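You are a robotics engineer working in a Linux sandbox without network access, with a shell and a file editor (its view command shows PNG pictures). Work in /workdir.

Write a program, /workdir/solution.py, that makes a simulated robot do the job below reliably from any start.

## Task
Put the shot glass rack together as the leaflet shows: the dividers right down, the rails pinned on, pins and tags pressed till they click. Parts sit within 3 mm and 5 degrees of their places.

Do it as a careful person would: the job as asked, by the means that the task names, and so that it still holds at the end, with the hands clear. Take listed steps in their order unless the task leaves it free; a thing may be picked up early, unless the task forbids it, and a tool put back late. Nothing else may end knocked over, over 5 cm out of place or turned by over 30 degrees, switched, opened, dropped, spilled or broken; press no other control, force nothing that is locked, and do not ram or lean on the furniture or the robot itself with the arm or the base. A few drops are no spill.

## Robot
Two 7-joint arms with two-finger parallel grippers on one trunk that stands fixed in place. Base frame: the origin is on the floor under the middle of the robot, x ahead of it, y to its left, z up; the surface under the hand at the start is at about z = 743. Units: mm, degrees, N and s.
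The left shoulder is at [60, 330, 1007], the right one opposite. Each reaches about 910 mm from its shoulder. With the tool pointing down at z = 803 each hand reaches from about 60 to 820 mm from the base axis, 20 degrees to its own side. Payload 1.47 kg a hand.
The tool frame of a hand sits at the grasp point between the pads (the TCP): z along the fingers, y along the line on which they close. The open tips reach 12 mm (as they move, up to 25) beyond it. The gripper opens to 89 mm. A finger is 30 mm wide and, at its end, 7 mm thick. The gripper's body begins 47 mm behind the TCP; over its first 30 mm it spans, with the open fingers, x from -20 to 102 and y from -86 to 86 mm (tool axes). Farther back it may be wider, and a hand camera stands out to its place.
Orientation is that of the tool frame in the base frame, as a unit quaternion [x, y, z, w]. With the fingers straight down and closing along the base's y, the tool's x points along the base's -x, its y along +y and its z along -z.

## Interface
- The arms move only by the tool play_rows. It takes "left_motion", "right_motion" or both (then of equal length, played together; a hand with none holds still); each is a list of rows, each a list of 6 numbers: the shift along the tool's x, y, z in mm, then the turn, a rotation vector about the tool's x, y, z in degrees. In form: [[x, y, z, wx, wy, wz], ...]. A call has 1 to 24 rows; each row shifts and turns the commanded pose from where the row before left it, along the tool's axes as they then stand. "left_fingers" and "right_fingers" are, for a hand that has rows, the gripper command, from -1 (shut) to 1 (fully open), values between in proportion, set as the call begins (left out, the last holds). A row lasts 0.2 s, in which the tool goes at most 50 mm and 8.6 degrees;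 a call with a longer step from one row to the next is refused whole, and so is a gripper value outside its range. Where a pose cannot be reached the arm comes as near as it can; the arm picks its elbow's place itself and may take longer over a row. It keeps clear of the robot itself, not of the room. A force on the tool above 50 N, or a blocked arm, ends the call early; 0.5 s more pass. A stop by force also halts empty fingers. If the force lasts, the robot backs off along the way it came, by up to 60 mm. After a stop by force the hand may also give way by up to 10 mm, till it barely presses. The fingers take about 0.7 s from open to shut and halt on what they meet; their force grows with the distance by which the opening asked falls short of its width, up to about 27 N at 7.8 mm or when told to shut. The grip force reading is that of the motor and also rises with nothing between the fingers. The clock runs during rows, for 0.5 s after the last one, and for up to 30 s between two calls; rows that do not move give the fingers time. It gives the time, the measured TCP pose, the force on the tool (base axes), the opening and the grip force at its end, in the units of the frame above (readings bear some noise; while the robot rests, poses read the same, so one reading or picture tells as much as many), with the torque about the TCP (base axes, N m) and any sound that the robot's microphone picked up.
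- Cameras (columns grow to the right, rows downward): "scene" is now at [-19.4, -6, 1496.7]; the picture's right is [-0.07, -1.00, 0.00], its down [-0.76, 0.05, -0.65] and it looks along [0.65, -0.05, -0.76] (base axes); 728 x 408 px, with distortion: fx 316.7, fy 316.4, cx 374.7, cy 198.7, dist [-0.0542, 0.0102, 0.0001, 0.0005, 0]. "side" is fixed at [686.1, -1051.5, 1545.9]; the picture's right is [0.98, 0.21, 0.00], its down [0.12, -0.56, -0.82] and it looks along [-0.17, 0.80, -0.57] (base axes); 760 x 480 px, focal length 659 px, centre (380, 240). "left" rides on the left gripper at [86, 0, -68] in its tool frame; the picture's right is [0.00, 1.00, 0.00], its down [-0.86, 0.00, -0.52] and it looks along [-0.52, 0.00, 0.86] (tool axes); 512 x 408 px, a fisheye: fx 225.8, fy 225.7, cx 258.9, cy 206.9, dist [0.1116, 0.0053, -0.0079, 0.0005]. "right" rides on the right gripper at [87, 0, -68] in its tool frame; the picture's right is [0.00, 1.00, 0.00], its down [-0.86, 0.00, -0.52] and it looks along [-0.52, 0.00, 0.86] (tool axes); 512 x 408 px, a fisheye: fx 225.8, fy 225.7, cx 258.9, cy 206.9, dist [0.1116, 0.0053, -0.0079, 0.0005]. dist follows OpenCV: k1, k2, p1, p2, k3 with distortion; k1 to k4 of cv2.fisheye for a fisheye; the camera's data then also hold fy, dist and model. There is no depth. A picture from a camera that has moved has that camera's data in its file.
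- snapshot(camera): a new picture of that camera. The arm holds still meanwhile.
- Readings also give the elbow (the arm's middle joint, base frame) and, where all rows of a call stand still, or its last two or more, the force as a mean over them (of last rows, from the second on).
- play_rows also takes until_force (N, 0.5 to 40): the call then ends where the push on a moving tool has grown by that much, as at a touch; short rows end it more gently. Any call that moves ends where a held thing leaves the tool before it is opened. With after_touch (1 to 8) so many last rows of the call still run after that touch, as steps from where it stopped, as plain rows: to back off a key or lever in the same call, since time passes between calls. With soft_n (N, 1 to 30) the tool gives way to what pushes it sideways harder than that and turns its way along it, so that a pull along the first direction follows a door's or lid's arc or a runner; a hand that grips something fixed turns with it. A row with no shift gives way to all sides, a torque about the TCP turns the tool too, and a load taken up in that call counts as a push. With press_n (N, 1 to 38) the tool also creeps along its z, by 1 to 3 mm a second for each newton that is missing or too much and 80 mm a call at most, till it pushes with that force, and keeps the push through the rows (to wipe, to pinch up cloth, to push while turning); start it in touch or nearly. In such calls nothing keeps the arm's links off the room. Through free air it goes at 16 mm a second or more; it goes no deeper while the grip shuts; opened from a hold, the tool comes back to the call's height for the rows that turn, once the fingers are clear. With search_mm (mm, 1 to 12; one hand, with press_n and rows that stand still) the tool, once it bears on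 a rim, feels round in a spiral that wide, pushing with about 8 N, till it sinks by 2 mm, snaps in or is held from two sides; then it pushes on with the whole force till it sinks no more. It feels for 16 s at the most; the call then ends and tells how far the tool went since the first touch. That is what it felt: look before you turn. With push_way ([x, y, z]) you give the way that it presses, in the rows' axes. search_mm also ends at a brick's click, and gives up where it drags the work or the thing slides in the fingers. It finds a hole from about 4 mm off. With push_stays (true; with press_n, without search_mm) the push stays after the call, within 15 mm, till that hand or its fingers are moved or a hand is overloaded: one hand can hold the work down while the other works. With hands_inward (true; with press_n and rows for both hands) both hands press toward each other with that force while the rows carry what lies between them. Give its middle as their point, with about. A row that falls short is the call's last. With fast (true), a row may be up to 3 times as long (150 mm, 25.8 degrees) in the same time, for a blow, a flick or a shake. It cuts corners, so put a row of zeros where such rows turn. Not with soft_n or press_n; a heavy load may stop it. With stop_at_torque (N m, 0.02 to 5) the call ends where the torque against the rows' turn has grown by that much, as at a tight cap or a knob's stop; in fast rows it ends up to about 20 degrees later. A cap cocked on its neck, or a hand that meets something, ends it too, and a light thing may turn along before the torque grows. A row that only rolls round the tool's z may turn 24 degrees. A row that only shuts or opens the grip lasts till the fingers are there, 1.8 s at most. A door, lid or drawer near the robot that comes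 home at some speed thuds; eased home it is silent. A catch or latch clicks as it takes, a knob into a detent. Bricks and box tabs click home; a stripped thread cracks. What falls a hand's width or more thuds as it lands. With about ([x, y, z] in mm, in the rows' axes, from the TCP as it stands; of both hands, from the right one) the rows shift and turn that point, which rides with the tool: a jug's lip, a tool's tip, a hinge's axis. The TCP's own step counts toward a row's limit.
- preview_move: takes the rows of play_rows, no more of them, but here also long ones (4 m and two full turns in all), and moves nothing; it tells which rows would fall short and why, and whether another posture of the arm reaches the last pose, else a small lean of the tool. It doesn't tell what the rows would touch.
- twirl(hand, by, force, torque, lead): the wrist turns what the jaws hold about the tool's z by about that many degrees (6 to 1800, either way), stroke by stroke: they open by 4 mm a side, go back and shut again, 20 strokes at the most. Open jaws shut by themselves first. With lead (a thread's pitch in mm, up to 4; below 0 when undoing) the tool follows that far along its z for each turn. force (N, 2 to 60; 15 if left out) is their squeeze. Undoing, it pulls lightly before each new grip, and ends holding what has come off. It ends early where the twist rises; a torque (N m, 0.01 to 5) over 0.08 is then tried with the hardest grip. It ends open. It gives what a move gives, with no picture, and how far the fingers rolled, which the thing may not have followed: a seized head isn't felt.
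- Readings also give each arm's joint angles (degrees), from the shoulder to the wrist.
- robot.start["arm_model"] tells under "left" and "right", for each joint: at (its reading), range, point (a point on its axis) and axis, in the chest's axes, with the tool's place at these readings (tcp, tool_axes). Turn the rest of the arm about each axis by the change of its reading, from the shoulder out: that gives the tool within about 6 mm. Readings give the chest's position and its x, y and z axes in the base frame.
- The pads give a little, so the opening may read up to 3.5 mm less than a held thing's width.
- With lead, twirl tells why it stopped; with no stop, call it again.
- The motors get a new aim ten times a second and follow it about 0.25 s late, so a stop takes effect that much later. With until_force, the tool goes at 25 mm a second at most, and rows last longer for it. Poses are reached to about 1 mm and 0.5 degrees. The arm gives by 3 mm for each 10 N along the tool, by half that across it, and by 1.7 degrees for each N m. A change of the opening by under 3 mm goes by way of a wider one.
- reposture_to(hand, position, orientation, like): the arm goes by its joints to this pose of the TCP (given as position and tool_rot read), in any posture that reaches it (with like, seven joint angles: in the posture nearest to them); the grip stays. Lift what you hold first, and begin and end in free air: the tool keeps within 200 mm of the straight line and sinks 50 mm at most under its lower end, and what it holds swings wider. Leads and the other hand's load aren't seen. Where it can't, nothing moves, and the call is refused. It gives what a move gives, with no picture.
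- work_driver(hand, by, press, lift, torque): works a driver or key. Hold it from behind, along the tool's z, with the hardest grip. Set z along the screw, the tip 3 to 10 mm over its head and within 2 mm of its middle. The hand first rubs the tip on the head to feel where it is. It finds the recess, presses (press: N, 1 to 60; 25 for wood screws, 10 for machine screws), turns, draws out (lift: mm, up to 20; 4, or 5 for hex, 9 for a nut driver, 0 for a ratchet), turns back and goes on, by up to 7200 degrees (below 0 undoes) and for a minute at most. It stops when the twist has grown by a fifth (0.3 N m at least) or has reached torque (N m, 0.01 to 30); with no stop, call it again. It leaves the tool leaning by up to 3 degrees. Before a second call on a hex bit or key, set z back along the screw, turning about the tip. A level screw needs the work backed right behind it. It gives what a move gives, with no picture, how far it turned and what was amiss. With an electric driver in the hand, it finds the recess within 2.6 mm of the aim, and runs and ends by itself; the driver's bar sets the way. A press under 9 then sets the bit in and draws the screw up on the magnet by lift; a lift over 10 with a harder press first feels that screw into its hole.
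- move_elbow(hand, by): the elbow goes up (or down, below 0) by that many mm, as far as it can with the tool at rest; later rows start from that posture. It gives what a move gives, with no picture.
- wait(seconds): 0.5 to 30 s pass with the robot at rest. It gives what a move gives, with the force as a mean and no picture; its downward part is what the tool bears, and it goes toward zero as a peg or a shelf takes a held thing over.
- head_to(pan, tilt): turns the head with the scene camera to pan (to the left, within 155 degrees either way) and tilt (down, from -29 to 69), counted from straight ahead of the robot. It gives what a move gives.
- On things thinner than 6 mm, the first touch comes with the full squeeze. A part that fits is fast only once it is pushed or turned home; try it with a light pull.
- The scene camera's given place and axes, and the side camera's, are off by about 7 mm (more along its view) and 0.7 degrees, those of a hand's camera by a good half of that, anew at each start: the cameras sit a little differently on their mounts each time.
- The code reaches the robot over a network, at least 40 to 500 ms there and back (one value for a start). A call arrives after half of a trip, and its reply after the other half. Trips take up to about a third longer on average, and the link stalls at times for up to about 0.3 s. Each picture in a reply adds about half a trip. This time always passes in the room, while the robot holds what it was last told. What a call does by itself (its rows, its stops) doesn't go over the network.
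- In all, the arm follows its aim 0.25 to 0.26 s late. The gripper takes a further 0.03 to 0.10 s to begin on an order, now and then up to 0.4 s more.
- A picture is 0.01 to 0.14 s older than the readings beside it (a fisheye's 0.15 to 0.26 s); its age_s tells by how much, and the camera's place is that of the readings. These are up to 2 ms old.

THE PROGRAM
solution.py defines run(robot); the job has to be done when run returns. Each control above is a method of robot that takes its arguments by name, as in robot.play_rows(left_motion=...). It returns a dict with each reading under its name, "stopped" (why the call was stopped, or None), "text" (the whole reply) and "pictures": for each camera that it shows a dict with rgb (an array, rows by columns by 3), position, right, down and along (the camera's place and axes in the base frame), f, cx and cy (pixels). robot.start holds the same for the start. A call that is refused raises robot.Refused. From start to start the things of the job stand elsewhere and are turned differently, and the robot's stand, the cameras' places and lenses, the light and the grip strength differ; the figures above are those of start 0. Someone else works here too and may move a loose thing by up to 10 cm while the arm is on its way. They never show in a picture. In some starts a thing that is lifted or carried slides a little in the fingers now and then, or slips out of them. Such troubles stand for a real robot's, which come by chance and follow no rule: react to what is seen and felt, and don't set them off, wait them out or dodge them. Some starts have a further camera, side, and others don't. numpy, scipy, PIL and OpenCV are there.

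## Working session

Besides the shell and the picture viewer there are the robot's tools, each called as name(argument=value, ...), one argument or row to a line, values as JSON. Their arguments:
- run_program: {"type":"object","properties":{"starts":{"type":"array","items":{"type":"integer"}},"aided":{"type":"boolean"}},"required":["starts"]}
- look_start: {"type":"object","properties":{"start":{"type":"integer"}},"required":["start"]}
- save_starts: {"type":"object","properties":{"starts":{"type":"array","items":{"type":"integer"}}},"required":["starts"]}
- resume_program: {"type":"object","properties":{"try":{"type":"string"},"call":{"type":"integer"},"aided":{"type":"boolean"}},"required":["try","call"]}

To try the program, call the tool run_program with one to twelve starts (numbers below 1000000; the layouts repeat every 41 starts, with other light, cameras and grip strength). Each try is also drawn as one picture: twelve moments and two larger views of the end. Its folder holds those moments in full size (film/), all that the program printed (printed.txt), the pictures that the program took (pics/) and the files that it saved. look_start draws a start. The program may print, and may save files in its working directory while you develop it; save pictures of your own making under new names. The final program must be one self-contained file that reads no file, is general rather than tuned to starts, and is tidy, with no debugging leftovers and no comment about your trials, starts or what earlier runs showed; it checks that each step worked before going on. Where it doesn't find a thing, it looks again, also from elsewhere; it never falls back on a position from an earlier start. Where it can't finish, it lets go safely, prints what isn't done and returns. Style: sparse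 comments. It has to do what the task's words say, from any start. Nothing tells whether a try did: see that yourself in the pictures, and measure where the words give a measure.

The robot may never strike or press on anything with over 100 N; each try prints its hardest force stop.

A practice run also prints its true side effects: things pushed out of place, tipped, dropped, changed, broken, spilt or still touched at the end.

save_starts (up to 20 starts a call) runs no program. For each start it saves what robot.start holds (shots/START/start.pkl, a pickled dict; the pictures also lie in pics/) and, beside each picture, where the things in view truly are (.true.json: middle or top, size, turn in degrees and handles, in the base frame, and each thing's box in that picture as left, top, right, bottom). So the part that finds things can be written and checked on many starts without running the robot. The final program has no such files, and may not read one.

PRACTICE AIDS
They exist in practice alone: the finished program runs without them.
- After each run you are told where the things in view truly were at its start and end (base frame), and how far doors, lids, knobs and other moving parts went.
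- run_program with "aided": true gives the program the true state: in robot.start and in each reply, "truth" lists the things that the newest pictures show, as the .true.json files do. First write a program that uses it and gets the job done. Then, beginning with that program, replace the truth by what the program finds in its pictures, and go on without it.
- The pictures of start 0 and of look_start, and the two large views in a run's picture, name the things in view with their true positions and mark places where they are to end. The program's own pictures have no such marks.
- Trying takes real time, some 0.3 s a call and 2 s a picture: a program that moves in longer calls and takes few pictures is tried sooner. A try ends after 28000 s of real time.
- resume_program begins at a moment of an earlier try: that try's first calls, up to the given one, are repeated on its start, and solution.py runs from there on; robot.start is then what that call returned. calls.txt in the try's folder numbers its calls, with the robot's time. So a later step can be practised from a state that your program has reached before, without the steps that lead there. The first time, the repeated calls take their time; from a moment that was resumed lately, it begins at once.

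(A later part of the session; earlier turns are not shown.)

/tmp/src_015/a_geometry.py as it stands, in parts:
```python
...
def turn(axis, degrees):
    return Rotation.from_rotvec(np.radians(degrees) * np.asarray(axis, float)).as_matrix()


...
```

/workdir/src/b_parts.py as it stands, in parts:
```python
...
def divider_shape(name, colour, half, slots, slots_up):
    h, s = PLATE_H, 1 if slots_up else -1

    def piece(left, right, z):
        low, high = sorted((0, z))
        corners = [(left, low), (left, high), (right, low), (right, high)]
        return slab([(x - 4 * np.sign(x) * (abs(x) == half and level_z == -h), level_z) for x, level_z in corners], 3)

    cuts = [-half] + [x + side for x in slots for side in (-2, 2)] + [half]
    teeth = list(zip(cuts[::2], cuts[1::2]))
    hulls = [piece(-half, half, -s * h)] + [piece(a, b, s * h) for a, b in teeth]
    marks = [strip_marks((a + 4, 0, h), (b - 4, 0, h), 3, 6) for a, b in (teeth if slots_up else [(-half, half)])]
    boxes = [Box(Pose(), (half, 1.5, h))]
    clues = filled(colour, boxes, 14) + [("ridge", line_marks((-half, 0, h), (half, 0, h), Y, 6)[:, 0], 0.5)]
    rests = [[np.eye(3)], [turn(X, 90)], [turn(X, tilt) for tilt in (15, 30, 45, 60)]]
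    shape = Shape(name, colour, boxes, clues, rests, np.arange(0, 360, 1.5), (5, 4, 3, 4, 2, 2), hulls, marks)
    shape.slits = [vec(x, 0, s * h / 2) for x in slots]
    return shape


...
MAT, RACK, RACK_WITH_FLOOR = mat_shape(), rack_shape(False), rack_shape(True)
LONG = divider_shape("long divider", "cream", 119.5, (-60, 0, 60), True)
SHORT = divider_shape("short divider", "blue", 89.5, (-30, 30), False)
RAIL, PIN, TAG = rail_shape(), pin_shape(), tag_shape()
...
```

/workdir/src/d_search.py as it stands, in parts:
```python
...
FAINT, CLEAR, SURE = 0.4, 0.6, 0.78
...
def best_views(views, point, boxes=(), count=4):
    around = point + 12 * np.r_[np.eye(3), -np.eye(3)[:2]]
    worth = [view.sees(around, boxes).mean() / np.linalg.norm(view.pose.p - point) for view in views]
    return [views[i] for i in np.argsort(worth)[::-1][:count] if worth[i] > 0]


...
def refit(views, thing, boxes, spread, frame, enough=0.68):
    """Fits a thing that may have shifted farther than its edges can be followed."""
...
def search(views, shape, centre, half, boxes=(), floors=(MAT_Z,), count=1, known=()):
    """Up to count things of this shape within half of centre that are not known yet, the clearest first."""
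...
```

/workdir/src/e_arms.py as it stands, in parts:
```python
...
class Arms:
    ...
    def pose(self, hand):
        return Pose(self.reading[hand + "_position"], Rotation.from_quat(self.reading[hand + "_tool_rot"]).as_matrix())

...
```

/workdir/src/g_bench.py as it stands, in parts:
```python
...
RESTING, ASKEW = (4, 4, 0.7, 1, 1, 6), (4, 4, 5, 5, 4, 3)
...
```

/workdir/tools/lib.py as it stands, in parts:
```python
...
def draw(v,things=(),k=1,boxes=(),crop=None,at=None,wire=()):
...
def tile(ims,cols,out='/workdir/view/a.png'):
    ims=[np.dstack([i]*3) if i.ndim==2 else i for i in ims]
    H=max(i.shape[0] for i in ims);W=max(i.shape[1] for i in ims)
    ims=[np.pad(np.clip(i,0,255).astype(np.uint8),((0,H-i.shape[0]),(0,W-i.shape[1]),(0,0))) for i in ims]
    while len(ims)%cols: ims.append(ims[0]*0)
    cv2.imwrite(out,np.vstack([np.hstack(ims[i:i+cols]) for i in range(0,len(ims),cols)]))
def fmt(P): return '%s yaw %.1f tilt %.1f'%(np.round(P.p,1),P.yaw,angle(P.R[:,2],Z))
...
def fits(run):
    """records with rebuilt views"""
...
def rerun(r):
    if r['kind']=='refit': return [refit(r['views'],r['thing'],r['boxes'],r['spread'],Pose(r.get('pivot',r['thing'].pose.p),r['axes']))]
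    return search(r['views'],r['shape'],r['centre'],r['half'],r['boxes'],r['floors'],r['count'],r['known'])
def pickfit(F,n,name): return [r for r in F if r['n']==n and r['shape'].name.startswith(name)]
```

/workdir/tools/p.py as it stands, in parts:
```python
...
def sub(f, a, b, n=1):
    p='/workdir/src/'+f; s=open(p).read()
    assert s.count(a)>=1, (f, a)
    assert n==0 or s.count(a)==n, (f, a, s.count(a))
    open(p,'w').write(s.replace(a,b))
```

```bash
cd /workdir; for r in 39 55 60; do echo "== $r"; n=$(grep -n "DROP" runs/018_start$r/debug.txt | head -1 | cut -d: -f1); tail -n +$n runs/018_start$r/debug.txt | grep -v "park\|preview\|search \|watch\|feel\|locate_rack\|  \. #" | sed 's/ p[0-9]* [0-9]*s\]/]/; s/  */ /g; s/long divider/LD/; s/moved.*//' | cut -c1-120 | head -48; done
```

```text
== 39
[#134] DROP LD [441.8 40.6 882.1]
[#136] PRINT Trying again: the LD slipped from the left hand.
[#145] LD q0.90 [442.5 41. 827.3] yaw 113.9 tilt 0.2 | err [-0. -0. 0.] y-66 t0
[#145] FILL 0 LD
[#145] choose LD [442.5 41. 827.3] left FIT w 3 gap 19 aside 0 lean 0 yaw 114 cost 2.6
[#148] recheck LD q0.79 [442.3 40.5 827.4] yaw 114.0 tilt 0.5 | err [-1. -0. 0.] y-66 t0 
[#156] picked True gap 2.7
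[#163] measure_load LD q0.78 [389.2 -2.1 849.4] yaw 89.8 tilt 0.4 | err [ 0. -1. -1.] y-90 t0 
[#173] misplacement LD q0.76 [389.1 -0.6 772.6] yaw 89.8 tilt 0.2 | err [0. 0. 1.] y-90 t0 
[#173] FILL 1 LD
[#173] choose LD [618.2 230.7 770.3] left FIT w 3 gap 19 aside 0 lean 1 yaw 180 cost 4.0
[#176] recheck LD q0.74 [618.4 230.2 770.4] yaw -0.0 tilt 1.1 | err [-1. -1. 0.] y0 t0 
[#184] picked True gap 2.9
[#190] DROP LD [381.9 41.6 882.1]
[#192] PRINT Trying again: the LD slipped from the left hand.
[#201] LD q0.46 [401.4 -9.3 784.1] yaw -82.0 tilt 30.5 | err [12. -8. 12.] y-90 t0
[#201] take_stock LD q0.46 [401.4 -9.2 784.1] yaw -82.1 tilt 30.3 | err [12. -8. 12.] y-90 t0 
[#201] FILL 1 LD
[#210] LD q0.50 [406.8 31.3 784.7] yaw -89.9 tilt 29.1 | err [ 7. 3. -10.] y-77 t50
[#210] take_stock LD q0.50 [406.8 30.7 784.2] yaw -90.1 tilt 28.5 | err [ 7. 3. -11.] y-77 t50 
[#219] LD q0.47 [378.6 -15.4 783.7] yaw -90.2 tilt 15.8 | err [-10. -14. 12.] y-90 t0
[#219] take_stock LD q0.63 [386.9 -21.6 780.1] yaw -88.5 tilt 5.5 | err [ -2. -21. 8.] y-90 t0 
[#228] LD q0.46 [398.9 -5.9 785.6] yaw -92.3 tilt 26.9 | err [10. -5. 14.] y-90 t0
[#228] take_stock LD q0.47 [396.4 -5.6 785.1] yaw -90.4 tilt 23.5 | err [ 7. -5. 13.] y-90 t0 
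[#237] LD q0.49 [422. -15. 765.1] yaw 106.7 tilt 30.5 | err [ 33. -14. -7.] y-90 t0
[#237] take_stock LD q0.60 [423.7 -16.1 751.8] yaw 104.2 tilt 23.7 | err [ 35. -15. -20.] y-90 t0 
[#237] choose LD [423.7 -16.1 751.8] left FIT w 3 gap 19 aside -3.5 lean 0 yaw 104 cost 9.3
[#240] recheck LD q0.41 [422.9 -16.2 751.8] yaw 104.5 tilt 23.7 | err [ 34. -15. -20.] y-90 t0 
[#240] picked False gap 18.9
[#251] LD q0.49 [399. 23.2 783. ] yaw -85.9 tilt 30.1 | err [ -1. -5. -12.] y-77 t50
[#251] take_stock LD q0.49 [399.2 23.1 782.4] yaw -86.1 tilt 29.8 | err [ -1. -5. -13.] y-77 t50 
[#271] LD q0.49 [421. 25.5 785.2] yaw 106.6 tilt 16.7 | err [ 21. -3. -10.] y-77 t50
[#271] take_stock LD q0.50 [420.8 24.7 784.1] yaw 106.5 tilt 17.3 | err [ 21. -3. -11.] y-77 t50 
[#301] LD q0.55 [888.5 229.4 769.8] yaw 0.0 tilt 1.0 | err [489. 201. -25.] y-77 t50
[#301] take_stock LD q0.55 [888.5 229.4 770. ] yaw 0.0 tilt 1.0 | err [489. 201. -25.] y-77 t50 
[#314] LD q0.45 [378.5 26.9 783.5] yaw -90.1 tilt 16.0 | err [-22. -1. -11.] y-77 t50
[#314] take_stock LD q0.55 [386.3 29.7 782.8] yaw -88.6 tilt 5.8 | err [-14. 2. -12.] y-77 t50 
[#324] LD q0.21 [220.7 499.1 787.2] yaw 52.3 tilt 0.4 | err [-179. 471. -8.] y-77 t50
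[#324] take_stock LD q0.27 [218.3 498.7 795.3] yaw 50.2 tilt 3.0 | err [-182. 471. 0.] y-77 t50 
[#333] LD q0.46 [422.7 1.9 769.1] yaw 100.9 tilt 0.5 | err [34. 3. -3.] y-90 t0
[#333] take_stock LD q0.47 [422.7 2. 769. ] yaw 101.0 tilt 0.6 | err [34. 3. -3.] y-90 t0 
[#342] LD q0.51 [ 614.2 -244.3 769.9] yaw 179.1 tilt 17.5 | err [ 225. -243. -2.] y-90 t0
[#342] take_stock LD q0.51 [ 613.9 -242.4 774. ] yaw 178.4 tilt 17.6 | err [ 225. -241. 2.] y-90 t0 
[#351] LD q0.46 [408.6 -5.9 781.5] yaw -90.1 tilt 47.4 | err [20. -5. 10.] y-90 t0
[#351] take_stock LD q0.46 [408.6 -5.7 781.8] yaw -90.0 tilt 47.7 | err [20. -5. 10.] y-90 t0 
[#361] LD q0.40 [ 559.8 -274.2 790.6] yaw -180.0 tilt 14.0 | err [ 171. -273. 19.] y-90 t0
[#361] take_stock LD q0.40 [ 559.8 -273.9 792. ] yaw 179.8 tilt 13.9 | err [ 171. -273. 20.] y-90 t0 
[#371] LD q0.43 [ 842.3 -482.8 767.9] yaw 179.8 tilt 36.0 | err [ 453. -482. -4.] y-90 t0
== 55
[#185] DROP LD [332.9 -2. 880.4]
[#187] PRINT Trying again: the LD slipped from the left hand.
[#198] LD q0.46 [317.3 8.1 743.9] yaw 89.3 tilt 91.1 | err [ 7. 1. -31.] y-88 t88
[#198] take_stock LD q0.46 [317.2 7.2 745.1] yaw 89.3 tilt 93.4 | err [ 7. 0. -30.] y-88 t88 
[#198] FILL 1 LD
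[#207] LD q0.45 [308.3 14.1 757.8] yaw 102.0 tilt 60.5 | err [ -2. 7. -17.] y-88 t88
[#207] take_stock LD q0.45 [308.5 14.1 758.4] yaw 101.8 tilt 60.9 | err [ -1. 7. -17.] y-88 t88 
[#216] LD q0.43 [307.3 7.8 771.4] yaw 105.2 tilt 2.1 | err [-3. 1. -4.] y-88 t88
[#216] take_stock LD q0.43 [308.3 8.1 771.9] yaw 105.5 tilt 2.8 | err [-2. 1. -3.] y-88 t88 
[#225] LD q0.18 [300. 87.1 760.7] yaw 104.8 tilt 45.0 | err [-10. 80. -14.] y-88 t88
[#234] LD q0.49 [ 614.6 -134.9 784.4] yaw -179.9 tilt 30.1 | err [ 224. -135. 12.] y-90 t0
[#234] take_stock LD q0.53 [ 614.9 -136.2 777.4] yaw 178.3 tilt 26.2 | err [ 224. -136. 5.] y-90 t0 
[#243] LD q0.19 [ 500.4 -173.9 788.2] yaw -179.9 tilt 13.4 | err [ 109. -174. 16.] y-90 t0
[#252] LD q0.23 [671.7 317.1 786.8] yaw 90.2 tilt 3.3 | err [281. 317. 15.] y-90 t0
[#252] take_stock LD q0.23 [671.7 317.1 786.9] yaw 90.3 tilt 3.5 | err [281. 317. 15.] y-90 t0 
[#261] LD q0.36 [ 655.2 -169. 777.2] yaw -0.0 tilt 41.6 | err [ 264. -169. 5.] y-90 t0
[#261] take_stock LD q0.39 [ 655.7 -167.9 784.6] yaw 1.1 tilt 38.7 | err [ 265. -168. 13.] y-90 t0 
[#270] LD q0.50 [ 610.3 -146.2 786.1] yaw 179.2 tilt 2.7 | err [ 219. -146. 14.] y-90 t0
[#270] take_stock LD q0.49 [ 610.6 -146.9 784.8] yaw 179.5 tilt 3.0 | err [ 220. -147. 13.] y-90 t0 
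[#280] LD q0.24 [223. 587.2 786. ] yaw 48.3 tilt 1.3 | err [-87. 580. 11.] y-88 t88
[#280] take_stock LD q0.26 [222.4 588.5 786.5] yaw 48.1 tilt 2.6 | err [-88. 581. 12.] y-88 t88 
[#302] LD q0.49 [ 850.5 -384.2 766.2] yaw 179.6 tilt 36.4 | err [ 459. -384. -6.] y-90 t0
[#302] take_stock LD q0.49 [ 850.5 -384.3 766. ] yaw -179.6 tilt 36.6 | err [ 459. -384. -6.] y-90 t0 
[#322] LD q0.27 [881.5 337. 770.3] yaw -180.0 tilt 16.2 | err [491. 337. -2.] y-90 t0
[#322] take_stock LD q0.27 [881.5 337.4 771.6] yaw -179.8 tilt 16.1 | err [491. 337. -0.] y-90 t0 
[#322] choose LD [ 614.9 -136.2 777.4] right FIT w 3 gap 19 aside 0 lean 26 yaw 179 cost 6.6
[#325] recheck LD q0.33 [ 614.9 -136.1 777.4] yaw 177.4 tilt 26.2 | err [ 224. -136. 5.] y-90 t0 
[#325] picked False gap 18.2
[#334] LD q0.47 [ 611. -153.7 770.1] yaw 179.0 tilt 1.6 | err [ 220. -154. -2.] y-90 t0
[#334] take_stock LD q0.46 [ 610.8 -153.6 770.2] yaw 179.0 tilt 1.8 | err [ 220. -154. -2.] y-90 t0 
[#354] LD q0.23 [671.8 317.1 787. ] yaw 90.2 tilt 2.9 | err [281. 317. 15.] y-90 t0
[#354] take_stock LD q0.23 [671.8 317.1 787.2] yaw 90.4 tilt 3.2 | err [281. 317. 15.] y-90 t0 
[#385] LD q0.43 [884.2 328.7 770.4] yaw 179.9 tilt 0.6 | err [493. 329. -2.] y-90 t0
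[#385] take_stock LD q0.44 [884.3 329.2 771.6] yaw -179.7 tilt 1.0 | err [493. 329. -0.] y-90 t0 
[#395] LD q0.17 [299.4 86.9 760.5] yaw 105.1 tilt 45.1 | err [-11. 80. -15.] y-88 t88
[#405] LD q0.25 [224.3 599.1 788.2] yaw 65.8 tilt 1.0 | err [-86. 592. 13.] y-88 t88
[#405] take_stock LD q0.31 [224.9 599. 791. ] yaw 66.0 tilt 2.2 | err [-85. 592. 16.] y-88 t88 
[#414] LD q0.48 [ 614.3 -134.7 784.5] yaw -180.0 tilt 30.1 | err [ 223. -135. 13.] y-90 t0
[#414] take_stock LD q0.52 [ 613.8 -135.1 779.2] yaw 178.5 tilt 26.2 | err [ 223. -135. 7.] y-90 t0 
[#423] LD q0.49 [ 617. -145.4 786.7] yaw 178.7 tilt 2.8 | err [ 226. -145. 15.] y-90 t0
[#423] take_stock LD q0.62 [ 607.2 -136.3 783.2] yaw 174.6 tilt 20.9 | err [ 216. -136. 11.] y-90 t0 
[#423] choose LD [ 607.2 -136.3 783.2] right FIT w 3 gap 19 aside 0 lean 21 yaw 176 cost 5.5
[#427] recheck LD q0.29 [ 607.2 -138.9 783.2] yaw 176.0 tilt 20.8 | err [ 216. -139. 11.] y-90 t0 
[#427] picked False gap 18.3
[#436] LD q0.47 [ 622.3 -154. 770.1] yaw -1.1 tilt 1.8 | err [ 231. -154. -2.] y-90 t0
[#436] take_stock LD q0.48 [ 620.3 -153.8 770. ] yaw -1.1 tilt 2.2 | err [ 229. -154. -2.] y-90 t0 
[#455] LD q0.23 [671.7 317.1 787. ] yaw 90.1 tilt 3.0 | err [281. 317. 15.] y-90 t0
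[#455] take_stock LD q0.23 [671.7 317.1 786.5] yaw 90.3 tilt 3.5 | err [281. 317. 14.] y-90 t0 
== 60
[#163] DROP LD [422.9 4.7 906.2]
[#165] PRINT Trying again: the LD slipped from the left hand.
[#178] LD q0.86 [378.7 -1.7 747.6] yaw 106.5 tilt 89.9 | err [-1. -1. 2.] y-73 t90
[#178] FILL 1 LD
[#178] choose NONE
[#187] LD q0.79 [378.7 -1.5 747.6] yaw -73.7 tilt 90.0 | err [-1. -1. 2.] y-73 t90
[#187] choose NONE
[#187] shoved False
[#196] LD q0.79 [378.5 -1.1 747.5] yaw -73.7 tilt 90.2 | err [-2. -0. 2.] y-73 t90
[#196] choose NONE
[#196] shoved False
[#205] LD q0.74 [379.5 -1.3 746. ] yaw 105.5 tilt 90.6 | err [-0. -0. 0.] y-73 t90
[#205] choose NONE
[#205] shoved False
[#214] LD q0.77 [378.5 -1.2 747.7] yaw -73.6 tilt 90.2 | err [-1. -0. 2.] y-73 t90
[#214] choose NONE
[#214] shoved False
[#223] LD q0.75 [379.4 -1.6 745.9] yaw 105.6 tilt 90.5 | err [-1. -1. -0.] y-73 t90
[#223] PRINT Trying again: the LD cannot be grasped where it was seen.
[#223] FILL 1 LD
[#223] choose NONE
[#232] LD q0.75 [378.5 -1.3 747.6] yaw -73.6 tilt 90.3 | err [-1. -0. 2.] y-73 t90
[#232] choose NONE
[#232] shoved False
[#241] LD q0.76 [382.5 -14.8 747.8] yaw -73.6 tilt 89.6 | err [ 3. -14. 2.] y-73 t90
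[#241] choose NONE
[#250] LD q0.59 [381.6 -1.3 747.4] yaw 108.2 tilt 93.5 | err [ 2. -0. 1.] y-73 t90
[#250] take_stock LD q0.81 [378.7 -1.7 747.5] yaw 106.4 tilt 90.1 | err [-1. -1. 1.] y-73 t90 
[#250] choose NONE
[#250] shoved False
[#259] LD q0.77 [378.6 -1.5 747.6] yaw -73.7 tilt 90.1 | err [-1. -1. 2.] y-73 t90
[#259] choose NONE
[#259] shoved False
[#268] LD q0.77 [383.1 -16.7 747.8] yaw -73.6 tilt 89.9 | err [ 3. -16. 2.] y-73 t90
[#268] PRINT Trying again: the LD cannot be grasped where it was seen.
[#268] FILL 1 LD
[#268] choose NONE
[#277] LD q0.66 [381.7 -15.1 746.1] yaw -74.3 tilt 90.0 | err [ 2. -14. 0.] y-73 t90
[#277] choose NONE
[#277] shoved False
[#286] LD q0.62 [376.3 -1.7 744.7] yaw -72.0 tilt 89.5 | err [-4. -1. -1.] y-73 t90
[#286] choose NONE
[#295] LD q0.72 [379.7 -1.5 745.8] yaw 105.4 tilt 90.8 | err [-0. -0. -0.] y-73 t90
[#295] choose NONE
[#304] LD q0.70 [375.2 9.9 747.6] yaw -73.6 tilt 89.8 | err [-5. 11. 2.] y-73 t90
[#304] choose NONE
[#316] LD q0.66 [384.2 -13.6 744.6] yaw 105.2 tilt 90.3 | err [ 4. -13. -1.] y-73 t90
[#316] PRINT Trying again: the LD cannot be grasped where it was seen.
```

```bash
cd /workdir; cat > /tmp/s.py <<'E'
import glob,re,pickle
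for d in sorted(glob.glob('runs/01[0-8]_start*')):
    try: L=open(d+'/debug.txt').read().split('\n')
    except: continue
    last_pick=None; forced=False
    for i,l in enumerate(L):
        if 'picked True' in l or 'pass_on' in l: last_pick=l
        if 'DROP' in l: forced=True
        if 'slipped' in l:
            if not forced:
                n=lambda s:int(re.search(r'#(\d+)',s).group(1))
                prev=[x for x in L[max(0,i-3):i] if x.startswith('   . #')]
                ch=[x for x in L[:i] if ' choose ' in x][-1]
                print(d[5:],l.split('again: the ')[1][:24],'call',n(l),'pick',n(last_pick) if last_pick else None,re.search(r'\[ *[\d.]+ +[-\d.]+ +[\d.]+ *\]',ch.split('choose')[1]).group(0),(prev[-1][5:50]+' '+prev[-1][-60:]) if prev else '')
            forced=False
E
python /tmp/s.py | cut -c1-200; ls -d runs/01[0-8]_start* | wc -l
```

```text
010_start12 pin slipped from the rig call 543 pick 532 [559.5 148.1 752.5] #543 left [529.1, 22.1, 870.1] F [0.4, 0.6, 0 held thing left the tool; the commanded pose is now the thud
010_start3 pin slipped from the rig call 493 pick 489 [ 686.1 -368.6  749.3] #493 right [534.4, -29.4, 866.6] F [-1.5, 0.3  held thing left the tool; the commanded pose is now th thud
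011_start22 rail slipped from the ri call 93 pick 78 [ 611.9 -118.9  749.2] #93 right [611.3, -118.6, 837.6] F [-0.8, -0. the held thing left the tool; the commanded pose is now the 
011_start22 pin slipped from the rig call 241 pick 239 [ 686.4 -289.1  752.8] #241 right [585.9, -110.5, 860.0] F [-0.4, 1.  the held thing left the tool; the commanded pose is now th 
011_start3 tag slipped from the rig call 350 pick 348 [ 799.4 -313.7  753.2] #350 right [534.4, -200.4, 856.9] F [1.8, 1.0 the held thing left the tool; the commanded pose is now the 
012_start13 pin slipped from the rig call 305 pick 303 [ 647.1 -394.3  749.8] #305 right [590.5, -78.7, 863.3] F [0.4, 0.3,  the held thing left the tool; the commanded pose is now th 
012_start13 pin slipped from the rig call 319 pick 315 [ 637.2 -353.3  753.2] #319 right [588.0, -84.4, 864.2] F [-1.3, 2.4  the held thing left the tool; the commanded pose is now th 
012_start25 pin slipped from the rig call 451 pick 448 [ 767.6 -325.1  752.4] #451 right [647.7, -65.6, 864.9] F [-1.1, 1.7  the held thing left the tool; the commanded pose is now th 
013_start1 short divider slipped fr call 173 pick 168 [619.1 403.1 770.7] #173 left [541.8, 274.1, 881.6] F [0.0, -3.5, he held thing left the tool; the commanded pose is now the  
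013_start1 pin slipped from the rig call 378 pick 376 [ 592.9 -235.   749.3] #378 right [553.7, -123.0, 853.9] F [0.1, 0.9 the held thing left the tool; the commanded pose is now the 
013_start11 pin slipped from the rig call 423 pick 421 [ 654.7 -409.   752.6] #423 right [574.6, -183.3, 854.3] F [-0.2, 0.  the held thing left the tool; the commanded pose is now th 
013_start11 pin slipped from the rig call 560 pick 558 [ 549.8 -392.   750.7] #560 right [587.1, -113.8, 803.8] F [-0.3, -0  the held thing left the tool; the commanded pose is now th 
013_start11 tag slipped from the rig call 657 pick 629 [ 830.9 -421.1  752.2] #657 right [815.0, -396.7, 836.1] F [0.2, 0.3 the held thing left the tool; the commanded pose is now the 
013_start16 long divider slipped fro call 124 pick 99 [619.5 231.6 769.8] #124 left [621.1, 230.3, 869.6] F [0.5, -0.2, he held thing left the tool; the commanded pose is now the  
013_start16 short divider slipped fr call 264 pick 260 [618.8 303.6 770.2] #264 left [399.1, 45.7, 881.7] F [-2.4, -3.5, the held thing left the tool; the commanded pose is now the 
013_start22 pin slipped from the rig call 327 pick 303 [ 560.2 -264.5  763.8] #327 right [559.0, -265.3, 830.8] F [0.8, -0. the held thing left the tool; the commanded pose is now the 
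013_start22 pin slipped from the rig call 341 pick 339 [ 531.  -345.8  747.9] #341 right [533.0, -122.9, 860.8] F [-0.2, -0  the held thing left the tool; the commanded pose is now th 
013_start22 pin slipped from the rig call 485 pick 483 [ 559.4 -265.2  763.7] #485 right [343.7, -149.4, 881.2] F [1.1, 0.8  the held thing left the tool; the commanded pose is now th 
013_start7 pin slipped from the rig call 450 pick 447 [ 576.7 -189.6  752.9] #450 right [550.3, 62.3, 808.5] F [-0.3, 0.3, the held thing left the tool; the commanded pose is now the 
013_start7 tag slipped from the rig call 522 pick 519 [ 752.  -190.6  755. ] #522 right [365.3, -124.0, 921.7] F [0.3, -1.  the held thing left the tool; the commanded pose is now th 
015_start27 pin slipped from the lef call 519 pick 505 [ 653.8 -331.2  751.6] #519 right [525.9, -27.4, 864.4] F [-0.2, -0. eld thing left the tool; the commanded pose is now the  thud
015_start3 short divider slipped fr call 256 pick 222 [619.1 267.2 770.4] 
015_start33 short divider slipped fr call 188 pick 155 [669.3 239.  770.6] #188 left [667.2, 237.9, 869.4] F [-0.1, 0.2, he held thing left the tool; the commanded pose is now the  
016_start23 short divider slipped fr call 364 pick 359 [618.6 402.6 770.4] 
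016_start23 short divider slipped fr call 446 pick 435 [626.1 367.3 763.3] #446 right [520.6, -22.6, 887.3] F [-0.5, -0. he held thing left the tool; the commanded pose is now the  
016_start47 rail slipped from the ri call 372 pick 368 [ 619.5 -206.6  749.6] #372 right [501.4, -64.8, 881.1] F [-0.7, 2.1  the held thing left the tool; the commanded pose is now th 
016_start48 long divider slipped fro call 165 pick 126 [598.5 268.3 770.8] 
016_start48 short divider slipped fr call 307 pick 303 [636.8 338.2 763.4] #307 right [359.0, -153.4, 926.1] F [0.4, -0. he held thing left the tool; the commanded pose is now the  
016_start48 rail slipped from the ri call 427 pick 389 [618.9 -53.3 749.3] #427 right [618.4, -52.4, 804.7] F [-0.6, -0. the held thing left the tool; the commanded pose is now the 
017_start52 pin slipped from the rig call 593 pick 591 [ 555.6 -389.7  750.5] #593 right [564.3, -320.7, 826.5] F [0.0, 2.8 the held thing left the tool; the commanded pose is now the 
017_start53 short divider slipped fr call 219 pick 175 [603.1 403.9 770.4] #219 left [603.3, 404.3, 869.8] F [-0.2, 0.3, he held thing left the tool; the commanded pose is now the  
017_start53 rail slipped from the ri call 403 pick 375 [630.4  -3.4 748.7] #403 right [630.7, -1.8, 839.2] F [0.2, -0.2, the held thing left the tool; the commanded pose is now the 
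017_start54 long divider slipped fro call 167 pick 139 [668.4 181.6 770.5] #167 left [667.8, 181.0, 833.5] F [0.5, 0.0,  he held thing left the tool; the commanded pose is now the  
017_start54 short divider slipped fr call 221 pick 188 [660.6 289.5 770.7] 
018_start33 long divider slipped fro call 112 pick 86 [669.1  95.  770. ] 
018_start55 long divider slipped fro call 110 pick 82 [619.5 295.3 770.6] 
018_start55 long divider slipped fro call 130 pick 82 [619.4 295.1 770.5] 
018_start56 pin slipped from the rig call 510 pick 485 [ 653.6 -371.7  752.4] 
018_start58 pin slipped from the rig call 656 pick 652 [ 595.2 -331.8  751.4] 
018_start62 rack slipped from the le call 89 pick 85 [646.1  73.3 743. ] #89 left [482.2, 141.7, 882.5] F [-0.9, -2.4, he held thing left the tool; the commanded pose is now the  
93
```

```bash
cd /workdir; cat src/d_search.py
```

```text
CELL = 2.5
FAINT, CLEAR, SURE = 0.4, 0.6, 0.78


def evidence(views, colour, low, high, boxes):
    """On a grid in space, the share of the views that show the colour there."""
    count = np.ceil((high - low) / CELL).astype(int) + 1
    rows, columns = np.indices(count[:2]).astype(np.float32) / 4
    axes = [low[i] + 4 * CELL * np.arange(count[i] // 4 + 2) for i in (0, 1)]
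    plane = np.stack(np.meshgrid(*axes, [0.0], indexing="ij"), -1)[:, :, 0]

    def spread_out(coarse):
        return cv2.remap(coarse.astype(np.float32), columns, rows, cv2.INTER_LINEAR)

    shown, seen = np.zeros((2, count[2], *count[:2]), np.float32)
    for view in views:
        for k in range(count[2]):
            points = plane + (low[2] + k * CELL) * Z
            if k % 4 == 0:
                nearness = np.minimum(250 / np.linalg.norm(points - view.pose.p, axis=-1), 1) ** 2
                middle = points + min(1.5, count[2] - 1) * CELL * Z
                visible = view.sees(middle, boxes)
                # Paper in the background passes for cream.
                for box in boxes:
                    if colour == "cream" and tuple(box.half) == LEAFLET:
                        visible &= ~box.hides(view.pose.p, 4 * middle - 3 * view.pose.p, 8)
                weight = spread_out(visible * nearness)
            shown[k] += weight * cv2.remap(view.mask(colour), spread_out(view.project(points)), None, cv2.INTER_LINEAR)
            seen[k] += weight
    return (shown / (seen + 0.03)) ** 2


def stances(shape, rests, floors):
    """Each way that the shape may rest: which rest, its turn and the height of its origin."""
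    for index, rest in enumerate(rests):
        depth = -(shape.corners @ rest.T)[:, 2].min() if shape.hulls else 0
        yaws = shape.yaws
        if abs(rest[2, 2]) > 0.99:
            yaws = yaws[:1] if shape is PIN else yaws[yaws < 180]
        yield from ((index, turn(Z, yaw) @ rest, floor + depth) for floor in floors for yaw in yaws)


def guesses(views, shape, ways, centre, half, boxes):
    """Score, rest, place and turn of the poses that match the shape's clues, best first."""
    core = shape.clues[0][1]
    heights = np.array([(core @ R.T)[:, 2] + z for _, R, z in ways])
    margin = int(max(np.linalg.norm(points, axis=1).max() for _, points, _ in shape.clues) / CELL) + 2
    reach = vec(*half, 0) + margin * CELL
    low, high = at_height(centre - reach, heights.min()), at_height(centre + reach, heights.max())
    grids = {mask: evidence(views, mask, low, high, boxes) for mask in {clue[0] for clue in shape.clues}}
    grid = grids[shape.clues[0][0]]
    rows, columns = np.array(grid.shape[1:]) - 2 * margin
    strides, found = np.array([grid.shape[2], 1, grid[0].size]), []
    for rest, R, z in ways:
        def cells_of(points):
            cells = np.round((points @ R.T + (z - low[2]) * Z) / CELL).astype(int) + (margin, margin, 0)
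            return cells[(cells[:, 2] >= 0) & (cells[:, 2] < len(grid))]

        inner = cells_of(core)
        rough = sum(grid[k, i:i + rows, j:j + columns] for i, j, k in inner[::len(inner) // 9]).ravel()
        places = np.flatnonzero(rough > 2.0)
        starts, scores = (places // columns * strides[0] + places % columns)[:, None], np.zeros(rows * columns, np.float32)
        for mask, points, weight in shape.clues:
            cells = cells_of(points)
            cells = cells[(cells[:, 2] >= inner[:, 2].min() - 1) & (cells[:, 2] <= inner[:, 2].max() + 1)]
            cells = cells[::1 + len(cells) // 60]
            scores[places] += weight * grids[mask].ravel()[starts + cells @ strides].sum(1) / max(len(cells), 1)
        scores = scores.reshape(rows, columns)
        peaks = np.argwhere((scores > 0.15) & (scores == cv2.dilate(scores, np.ones((7, 7)))))
        for i, j in sorted(peaks, key=lambda peak: -scores[tuple(peak)])[:12]:
            found.append((float(scores[i, j]), rest, at_height(low + CELL * vec(i + margin, j + margin, 0), z), R))
    return sorted(found, key=lambda guess: -guess[0])


def best_views(views, point, boxes=(), count=4):
    around = point + 12 * np.r_[np.eye(3), -np.eye(3)[:2]]
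    worth = [view.sees(around, boxes).mean() / np.linalg.norm(view.pose.p - point) for view in views]
    return [views[i] for i in np.argsort(worth)[::-1][:count] if worth[i] > 0]


def unlike(shape, left, count):
    """The best of the guesses round the first one that differ from each other."""
    ends = np.eye(3)[2 if shape is PIN else 0] * np.abs(shape.corners).max() * vec(-1, 1)[:, None]
    chosen = []
    for score, rest, p, R in left:
        if len(chosen) == count or score < 0.5 * left[0][0]:
            break
        same = [other for other in chosen if other[0] == rest]
        if np.linalg.norm(p - left[0][2]) < (20 if shape.hulls else 200) and len(same) < (2 if shape.hulls else count) \
                and all(np.abs(Pose(p, R)(ends) - pose(ends)).max() > 5 for _, pose in same):
            chosen.append((rest, Pose(p, R)))
    return [pose for _, pose in chosen]


def judged(views, thing, boxes):
    """Lowers a fit's quality where some view does not show the thing's colour all over it."""
    if not thing.shape.hulls:
        return thing
    points, shown, count = thing.pose(thing.shape.clues[0][1]), 0.0, 0
    for view in views:
        seen = view.sees(points, boxes)
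        if seen.any():
            mask = view.mask(thing.shape.colour)
            if thing.shape in (LONG, SHORT):
                mask = np.maximum(view.mask("cream"), view.mask("blue"))
            shown += seen.sum() * sample(cv2.dilate(mask, np.ones((3, 3))), view.project(points[seen])).mean() ** 2
            count += seen.sum()
    if thing.shape is PIN:
        beyond, head = thing.pose([(0, 0, -3 - PIN_H)]), Box(thing.boxes()[0].pose, (12, 12, 9))
        clear_of_head = [view for view in views if not head.hides(view.pose.p, 2 * beyond - view.pose.p)[0]]
        shown *= 1 - 0.4 * max([0] + [sample(view.mask("red"), view.project(beyond))[0] * view.sees(beyond, boxes)[0]
                                      for view in clear_of_head])
    quality = np.sqrt(thing.quality) * shown / max(count, 8)
    # Cream is a weak colour, and turns grey beside blue.
    return Thing(thing.shape, thing.pose, float(quality ** 0.75 if thing.shape is LONG else quality))


def with_shaft(views, thing, boxes):
    """Any red knob passes for a pin seen end on, so the shaft must show, unless the pin stands in or by a holder."""
    shaft = thing.pose(np.outer(np.arange(-15, -4, 2), Z))
    if thing.shape is not PIN:
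        return thing
    if thing.pose.R[2, 2] > 0.87 and clearance(shaft, boxes) < 6:
        return Thing(PIN, Pose(thing.pose(12 * Z) - 12 * Z), thing.quality)
    hiding = list(boxes) + [Box(thing.boxes()[0].pose, (11, 11, 8))]
    seen = np.concatenate([sample(view.mask("red"), view.project(shaft))[view.sees(shaft, hiding)] for view in views])
    return Thing(PIN, thing.pose, thing.quality * min(1, 0.4 + seen.sum() / (len(seen) + 3)))


def divider_reversed(views, thing, boxes):
    """Whether the slits show on the side where the divider's pose has none."""
    patch = np.array([[(x, 0, z) for z in range(-6, 7, 2)] for x in (-6, 6, -1, 0, 1)])
    excess = []
    for view, slit in itertools.product(views, thing.shape.slits):
        points = thing.pose([slit + patch, slit * (1, 1, -1) + patch])
        if abs(unit(thing.pose.local(view.pose.p) - slit)[1]) > 0.5 and view.sees(points, boxes).mean() > 0.9:
            light = np.log1p(sample(view.channel("light"), view.project(points))).mean(2)
            here, opposite = np.abs(light[:, 2:] - light[:, :2].mean(1, keepdims=True)).max(1)
            excess.append(opposite - here)
    return len(excess) > 1 and np.median(excess) > 0.12


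def tag_reversed(views, thing, boxes):
    """A tag's outline is the same either way up; the seam or the slit on its upper face tells them apart."""
    axis = np.argmax(np.abs(thing.pose.R[2]))
    side, across, along = np.sign(thing.pose.R[2, axis]), np.linspace(-1, 1, 9), np.linspace(-1, 1, 11)
    facing = [view for view in views if side * unit(thing.pose.local(view.pose.p))[axis] > 0.35]

    def stripe(middle, crosswise, lengthwise):
        points = thing.pose(middle + np.outer(across, crosswise)[:, None] + np.outer(along, lengthwise))
        contrasts = [np.ptp(np.log1p(sample(view.channel("light"), view.project(points))).mean(1))
                     for view in facing if view.sees(points, boxes).mean() > 0.9]
        return np.median(contrasts or [0])

    if axis == 0:
        return stripe(vec(15 * side, 0, -7.5), 3 * Y, 2.5 * Z) <= stripe(vec(15 * side, 0, 7.5), 3 * Y, 2.5 * Z)
    if axis == 1:
        return stripe(vec(0, 5 * side, 2.5), 1.7 * Z, 10 * X) <= stripe(vec(0, 5 * side, -2.5), 1.7 * Z, 10 * X)
    return (stripe(side * TAG_H * Z, 2.5 * Y, 10 * X) < 0.3) != (side > 0)


def right_way_round(views, thing, boxes):
    test = tag_reversed if thing.shape is TAG else divider_reversed
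    return thing.upended() if test(views, thing, boxes) else thing


def likeness(views, shape, poses, boxes):
    """How well the views show the shape's clues at each of the poses."""
    scores = np.zeros(len(poses))
    for mask, points, weight in shape.clues:
        placed = np.array([pose(points[::1 + len(points) // 60]) for pose in poses])
        for view in views:
            seen = view.sees(placed, boxes)
            scores += weight * (sample(view.mask(mask), view.project(placed)) * seen).sum(1) / (seen.sum(1) + 3)
    return scores


def refit(views, thing, boxes, spread, frame, enough=0.68):
    """Fits a thing that may have shifted farther than its edges can be followed."""
    best = judged(views, fit(views, thing, boxes, spread, frame), boxes)
    own, random = frame.inverse() @ thing.pose, np.random.default_rng(0)

    def worth(found):
        return found.quality - 0.025 * np.linalg.norm(frame.offset_to(found.pose @ own.inverse()) / spread)

    for scale in (1.5, 4):
        if best.quality > enough:
            break
        steps = np.zeros((1, 6))
        for shrink in (1, 0.5, 0.25, 0.12):
            steps = np.r_[steps, steps[random.integers(len(steps), size=150)]
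                          + random.normal(size=(150, 6)) * spread * scale * shrink]
            scores = likeness(views, thing.shape, [frame.nudged(step) @ own for step in steps], boxes)
            steps = steps[np.argsort(-scores)[:4]]
        for step in steps:
            found = fit(views, Thing(thing.shape, frame.nudged(step) @ own), boxes, spread, frame.nudged(step))
            best = max(best, judged(views, found, boxes), key=worth)
    return best


def apart(thing, others):
    inside = thing.pose(thing.shape.clues[0][1])
    return all(np.mean(np.min([box.distance(inside) for box in other.boxes()], axis=0) < 3) < 0.25 for other in others)


def search(views, shape, centre, half, boxes=(), floors=(MAT_Z,), count=1, known=()):
    """Up to count things of this shape within half of centre that are not known yet, the clearest first."""
    things = []
    for rests in shape.rests:
        left = guesses(views, shape, list(stances(shape, rests, floors)), centre, half, boxes)
        for _ in range(count + 6):
            places = np.array([guess[2] for guess in left]).reshape(-1, 3)
            free = np.ones(len(left), bool)
            for box in boxes_of(list(known) + [thing for thing in things if thing.quality > CLEAR]):
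                free &= box.distance(places) > 7
            left, places = [guess for guess, keep in zip(left, free) if keep], places[free]
            if not left:
                break
            near = best_views(views, places[0], boxes) if shape.hulls else views
            hiding = list(boxes) + boxes_of([thing for thing in things if thing.quality > CLEAR])
            for pose in unlike(shape, left, 6 if shape.hulls else 16) if near else ():
                thing = judged(near, fit(near, Thing(shape, pose), hiding), hiding)
                if not shape.hulls or thing.pose(shape.corners)[:, 2].min() > BENCH_Z - 3.5:
                    things.append(right_way_round(near, with_shaft(near, thing, hiding), hiding))
            left = [guess for guess, away in zip(left, np.linalg.norm(places - places[0], axis=1))
                    if away > (10 if guess[0] > 0.8 * left[0][0] else 28)]
            ranked, things = sorted(things, key=lambda thing: -thing.quality), []
            for thing in ranked:
                if apart(thing, things + list(known)):
                    things.append(thing)
            if not shape.hulls or (len(things) >= count and things[count - 1].quality > SURE):
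                return things[:count]
        if len(things) >= count and things[count - 1].quality > CLEAR:
            break
    return things[:count]


def meshes(views, centre, half):
    """Where the views show most of the rack's mesh."""
    low, high = at_height(centre - vec(*half, 0) - 80, MAT_Z + 10), at_height(centre + vec(*half, 0) + 80, MAT_Z + 10)
    density = cv2.blur(evidence(views, "mesh", low, high, ())[0], (65, 65), borderType=cv2.BORDER_CONSTANT)
    return low + CELL * vec(*np.unravel_index(np.argmax(blur(density, 6)), density.shape), 0)


def rack_in(view, rough):
    """The rack as one view shows it, while that camera's mount is still uncertain."""
    ways = [(0, turn(Z, rough.yaw + by), MAT_Z + lift) for by in (-1.5, 0, 1.5) for lift in range(-12, 13, 4)]
    left = guesses([view], RACK, ways, rough.p, (16, 16), ())
    tries = [fit([view], Thing(RACK_WITH_FLOOR, pose), spread=(5, 5, 5, 1, 1, 2), reaches=(5, 4, 3, 3))
             for pose in [rough] + (unlike(RACK, left, 4) if left else [])]
    return max(tries, key=lambda thing: thing.quality)


def calibrate(views, rack):
    """Fits the cameras' mounts and the pose of the rack, which stands on the mat."""
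    views = [view for view in views if view.sees(rack(RACK_WITH_FLOOR.marks[:, 0])).mean() > 0.6]
    cameras = list({view.camera: None for view in views})
    spread = np.r_[20, 20, 0.1, 0.05, 0.05, 5, np.tile([5, 5, 5, 1, 1, 1], 2)]
    for least in (1, 3):
        found = {view: rack_in(view, rack) for view in views}
        best = {camera: max(found[view].quality for view in views if view.camera is camera) for camera in cameras}
        kept = [(view, match_edges(view, thing, 2.5)) for view, thing in found.items()
                if thing.quality > max(0.55, 0.88 * best[view.camera])]
        if len(cameras) < 2 or any(sum(view.camera is camera for view, _ in kept) < least for camera in cameras):
            raise Setback("the rack is not clear enough to check the cameras on")
        weights = np.concatenate([match[3] for _, match in kept])
        for scale in (8, 4, 2, 1, 0.6):
            before = [camera.mount for camera in cameras]

            def residuals(step):
                for camera, mount, nudge in zip(cameras, before, step[6:].reshape(-1, 6)):
                    camera.mount = mount.nudged(nudge)
                return np.concatenate([misses(view, rack.nudged(step[:6]), match) for view, match in kept])

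            resting = flat(at_height(rack.p, MAT_Z), rack.yaw)
            prior = np.concatenate([rack.offset_to(resting)] + [mount.offset_to(Pose()) for mount in before])
            step = solve(residuals, weights, prior, spread, scale)
            residuals(step)
            rack = rack.nudged(step[:6])
    if max(np.median(np.abs(misses(view, rack, match))) for view, match in kept) > 0.9:
        raise Setback("the views of the rack do not agree")
    return rack
```

```bash
cd /workdir; cat > /tmp/v.py <<'E'
exec(open('/workdir/tools/lib.py').read())
ims=[]
for run,n in (('018_start39',201),('018_start55',198)):
    r=pickfit(fits(run),n,'long')[0]
    ims+=[draw(v,[],2,crop=260,at=(360,10,780)) for v in r['views']]
tile(ims,3)
E
python /tmp/v.py
```

```text
(no output)
```

View /workdir/view/a.png

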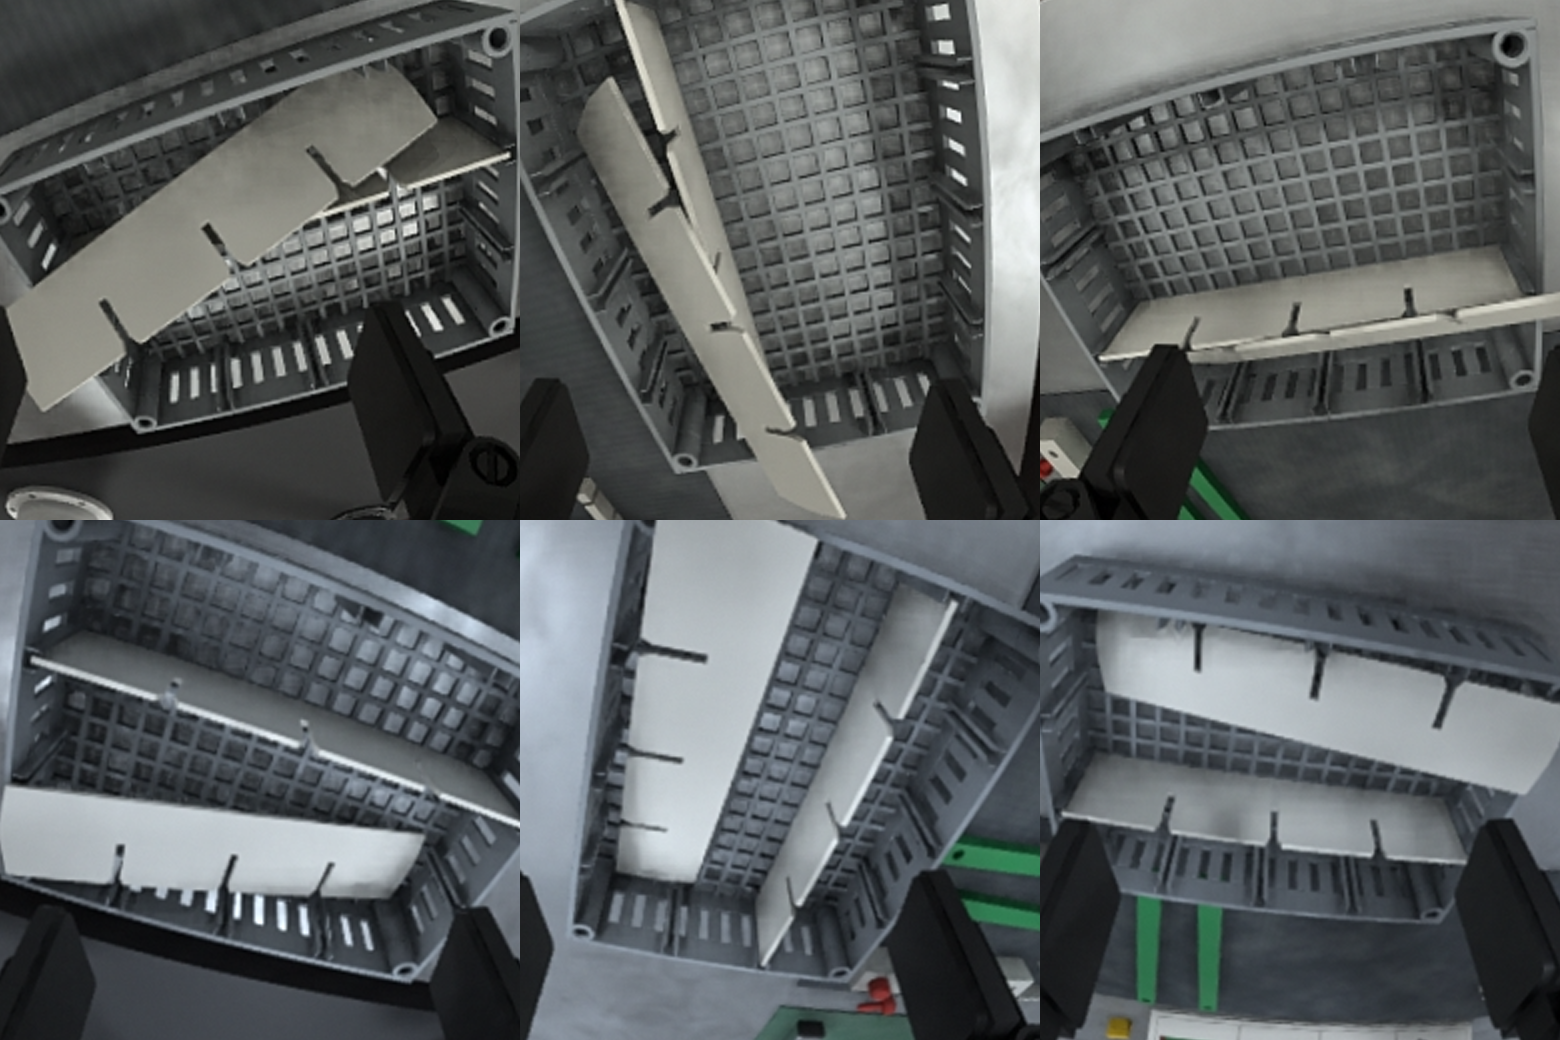

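```bash
cd /workdir; grep -n "ground" src/*.py | cut -c1-170; cat > /tmp/e.py <<'E'
exec(open('/workdir/tools/p.py').read())
sub('b_parts.py','''    rests = [[np.eye(3)], [turn(X, 90)], [turn(X, tilt) for tilt in (15, 30, 45, 60)]]
''','''    ramp = np.degrees(np.arcsin(h / half))
    rests = [[np.eye(3)], [turn(X, 90)], [turn(X, tilt) for tilt in (15, 30, 45, 60)],
             [turn(Y, ramp) @ turn(X, tilt) for tilt in range(-60, 91, 30)]]
''')
sub('d_search.py','''        if abs(rest[2, 2]) > 0.99:
            yaws = yaws[:1] if shape is PIN else yaws[yaws < 180]
        yield from ((index, turn(Z, yaw) @ rest, floor + depth) for floor in floors for yaw in yaws)
''','''        if abs(rest[2, 2]) > 0.99:
            yaws = yaws[:1] if shape is PIN else yaws[yaws < 180]
        ramps = 0.1 < abs(rest[2, 0]) < 0.9
        yield from ((index, turn(Z, yaw) @ rest, floor + depth) for floor in floors[:1 if ramps else None] for yaw in yaws)
''')
E
python /tmp/e.py; cat > /tmp/v.py <<'E'
exec(open('/workdir/tools/lib.py').read())
run,ns=sys.argv[1],map(int,sys.argv[2:])
F=fits(run)
for n in ns:
    r=[r for r in pickfit(F,n,'long') if r['kind']=='search'][0]
    t=time.time(); x=rerun(r)
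    x=[refit(best_views(r['views'],y.pose.p,r['boxes']),y,r['boxes'],ASKEW,y.pose) if y.quality<CLEAR else y for y in x]
    print(run,n,'%.0fs'%(time.time()-t),[(round(y.quality,2),fmt(y.pose),y.pose.R[2].round(2).tolist()) for y in x],[(t['centre'],t['yaw'],t['tilt']) for t in r['views'][0].truth if t['name']=='long divider'],flush=True)
    pickle.dump([(y.pose.p,y.pose.R) for y in x],open('/tmp/%s_%d.pkl'%(run,n),'wb'))
E
python /tmp/v.py 018_start39 201 210 219 & python /tmp/v.py 018_start55 198 207 216; wait
```

```text
src/c_vision.py:144:            # Beyond an edge whose side is turned away, the ground may be brighter or darker.
src/d_search.py:25:                # Paper in the background passes for cream.
src/f_plans.py:14:    The tips may stay higher by slack and come down to air above the ground; the fingers may lean by leeway.
src/f_plans.py:87:def grasp_poses(pose, grip, ground):
src/f_plans.py:88:    """Tool poses for the grip on a thing at this pose, what they cost, and whether the tips go down to the ground."""
src/f_plans.py:93:        # Both tips have to scrape the ground to catch a flat plate.
src/f_plans.py:95:        closing = unit(at_height(tips[1] - tips[0], np.diff(ground(tips))[0]))
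src/f_plans.py:106:            return (ground(tips + rim) + grip.air - (tips + rim)[:, 2]).max()
src/f_plans.py:138:def holds_on(thing, hands, ground):
src/f_plans.py:146:            for (tool, cost, touches), hand in itertools.product(grasp_poses(pose @ same, grip, ground), hands):
src/f_plans.py:200:def shoves(thing, hands, boxes, ground):
src/f_plans.py:209:        floor = ground(middle + np.outer((-35, 0, length + 20), ahead))
src/g_bench.py:58:    def ground(self, points):
src/g_bench.py:189:        pose = flat(at_height(pose.p, self.ground(pose(RACK.corners)).mean()), pose.yaw)
src/g_bench.py:216:        return (feet[:, 2] - self.ground(feet)).max() > 5
src/h_job.py:20:        holds = [hold for thing in things for hold in holds_on(thing, hands, self.bench.ground)]
src/h_job.py:71:        plans = list(shoves(thing, hands, bench.standing(thing), bench.ground)) if thing.shape in (RAIL, PIN, TAG) else []
src/h_job.py:119:            tool = tool.shifted((bench.ground(corners) - corners[:, 2]).max() * Z)
018_start39 201 68s [(0.75, '[402.   20.7 793.9] yaw -76.9 tilt 50.1', [-0.27, 0.72, 0.64])] [([389.0, -1.0, 772.0], -90.0, 0), ([400.0, 28.0, 795.0], -77.0, 50)]
018_start55 198 81s [(0.71, '[311.1 -15.1 770.8] yaw -87.8 tilt 88.5', [-0.24, 0.97, 0.03])] [([391.0, 0.0, 772.0], -90.0, 0), ([310.0, 7.0, 775.0], -88.0, 88)]
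018_start39 210 68s [(0.82, '[400.3  27.5 795.7] yaw -76.9 tilt 50.2', [-0.27, 0.72, 0.64])] [([389.0, -1.0, 772.0], -90.0, 0), ([400.0, 28.0, 795.0], -77.0, 50)]
018_start55 207 70s [(0.85, '[310.2   7.1 776.1] yaw -87.8 tilt 88.8', [-0.24, 0.97, 0.02])] [([391.0, 0.0, 772.0], -90.0, 0), ([310.0, 7.0, 775.0], -88.0, 88)]
018_start39 219 69s [(0.64, '[407.   -0.7 787.3] yaw -76.9 tilt 50.0', [-0.27, 0.72, 0.64])] [([389.0, -1.0, 772.0], -90.0, 0), ([400.0, 28.0, 795.0], -77.0, 50)]
018_start55 216 77s [(0.72, '[311.4 -15.  771.1] yaw -87.8 tilt 88.1', [-0.24, 0.97, 0.03])] [([391.0, 0.0, 772.0], -90.0, 0), ([310.0, 7.0, 775.0], -88.0, 88)]
```

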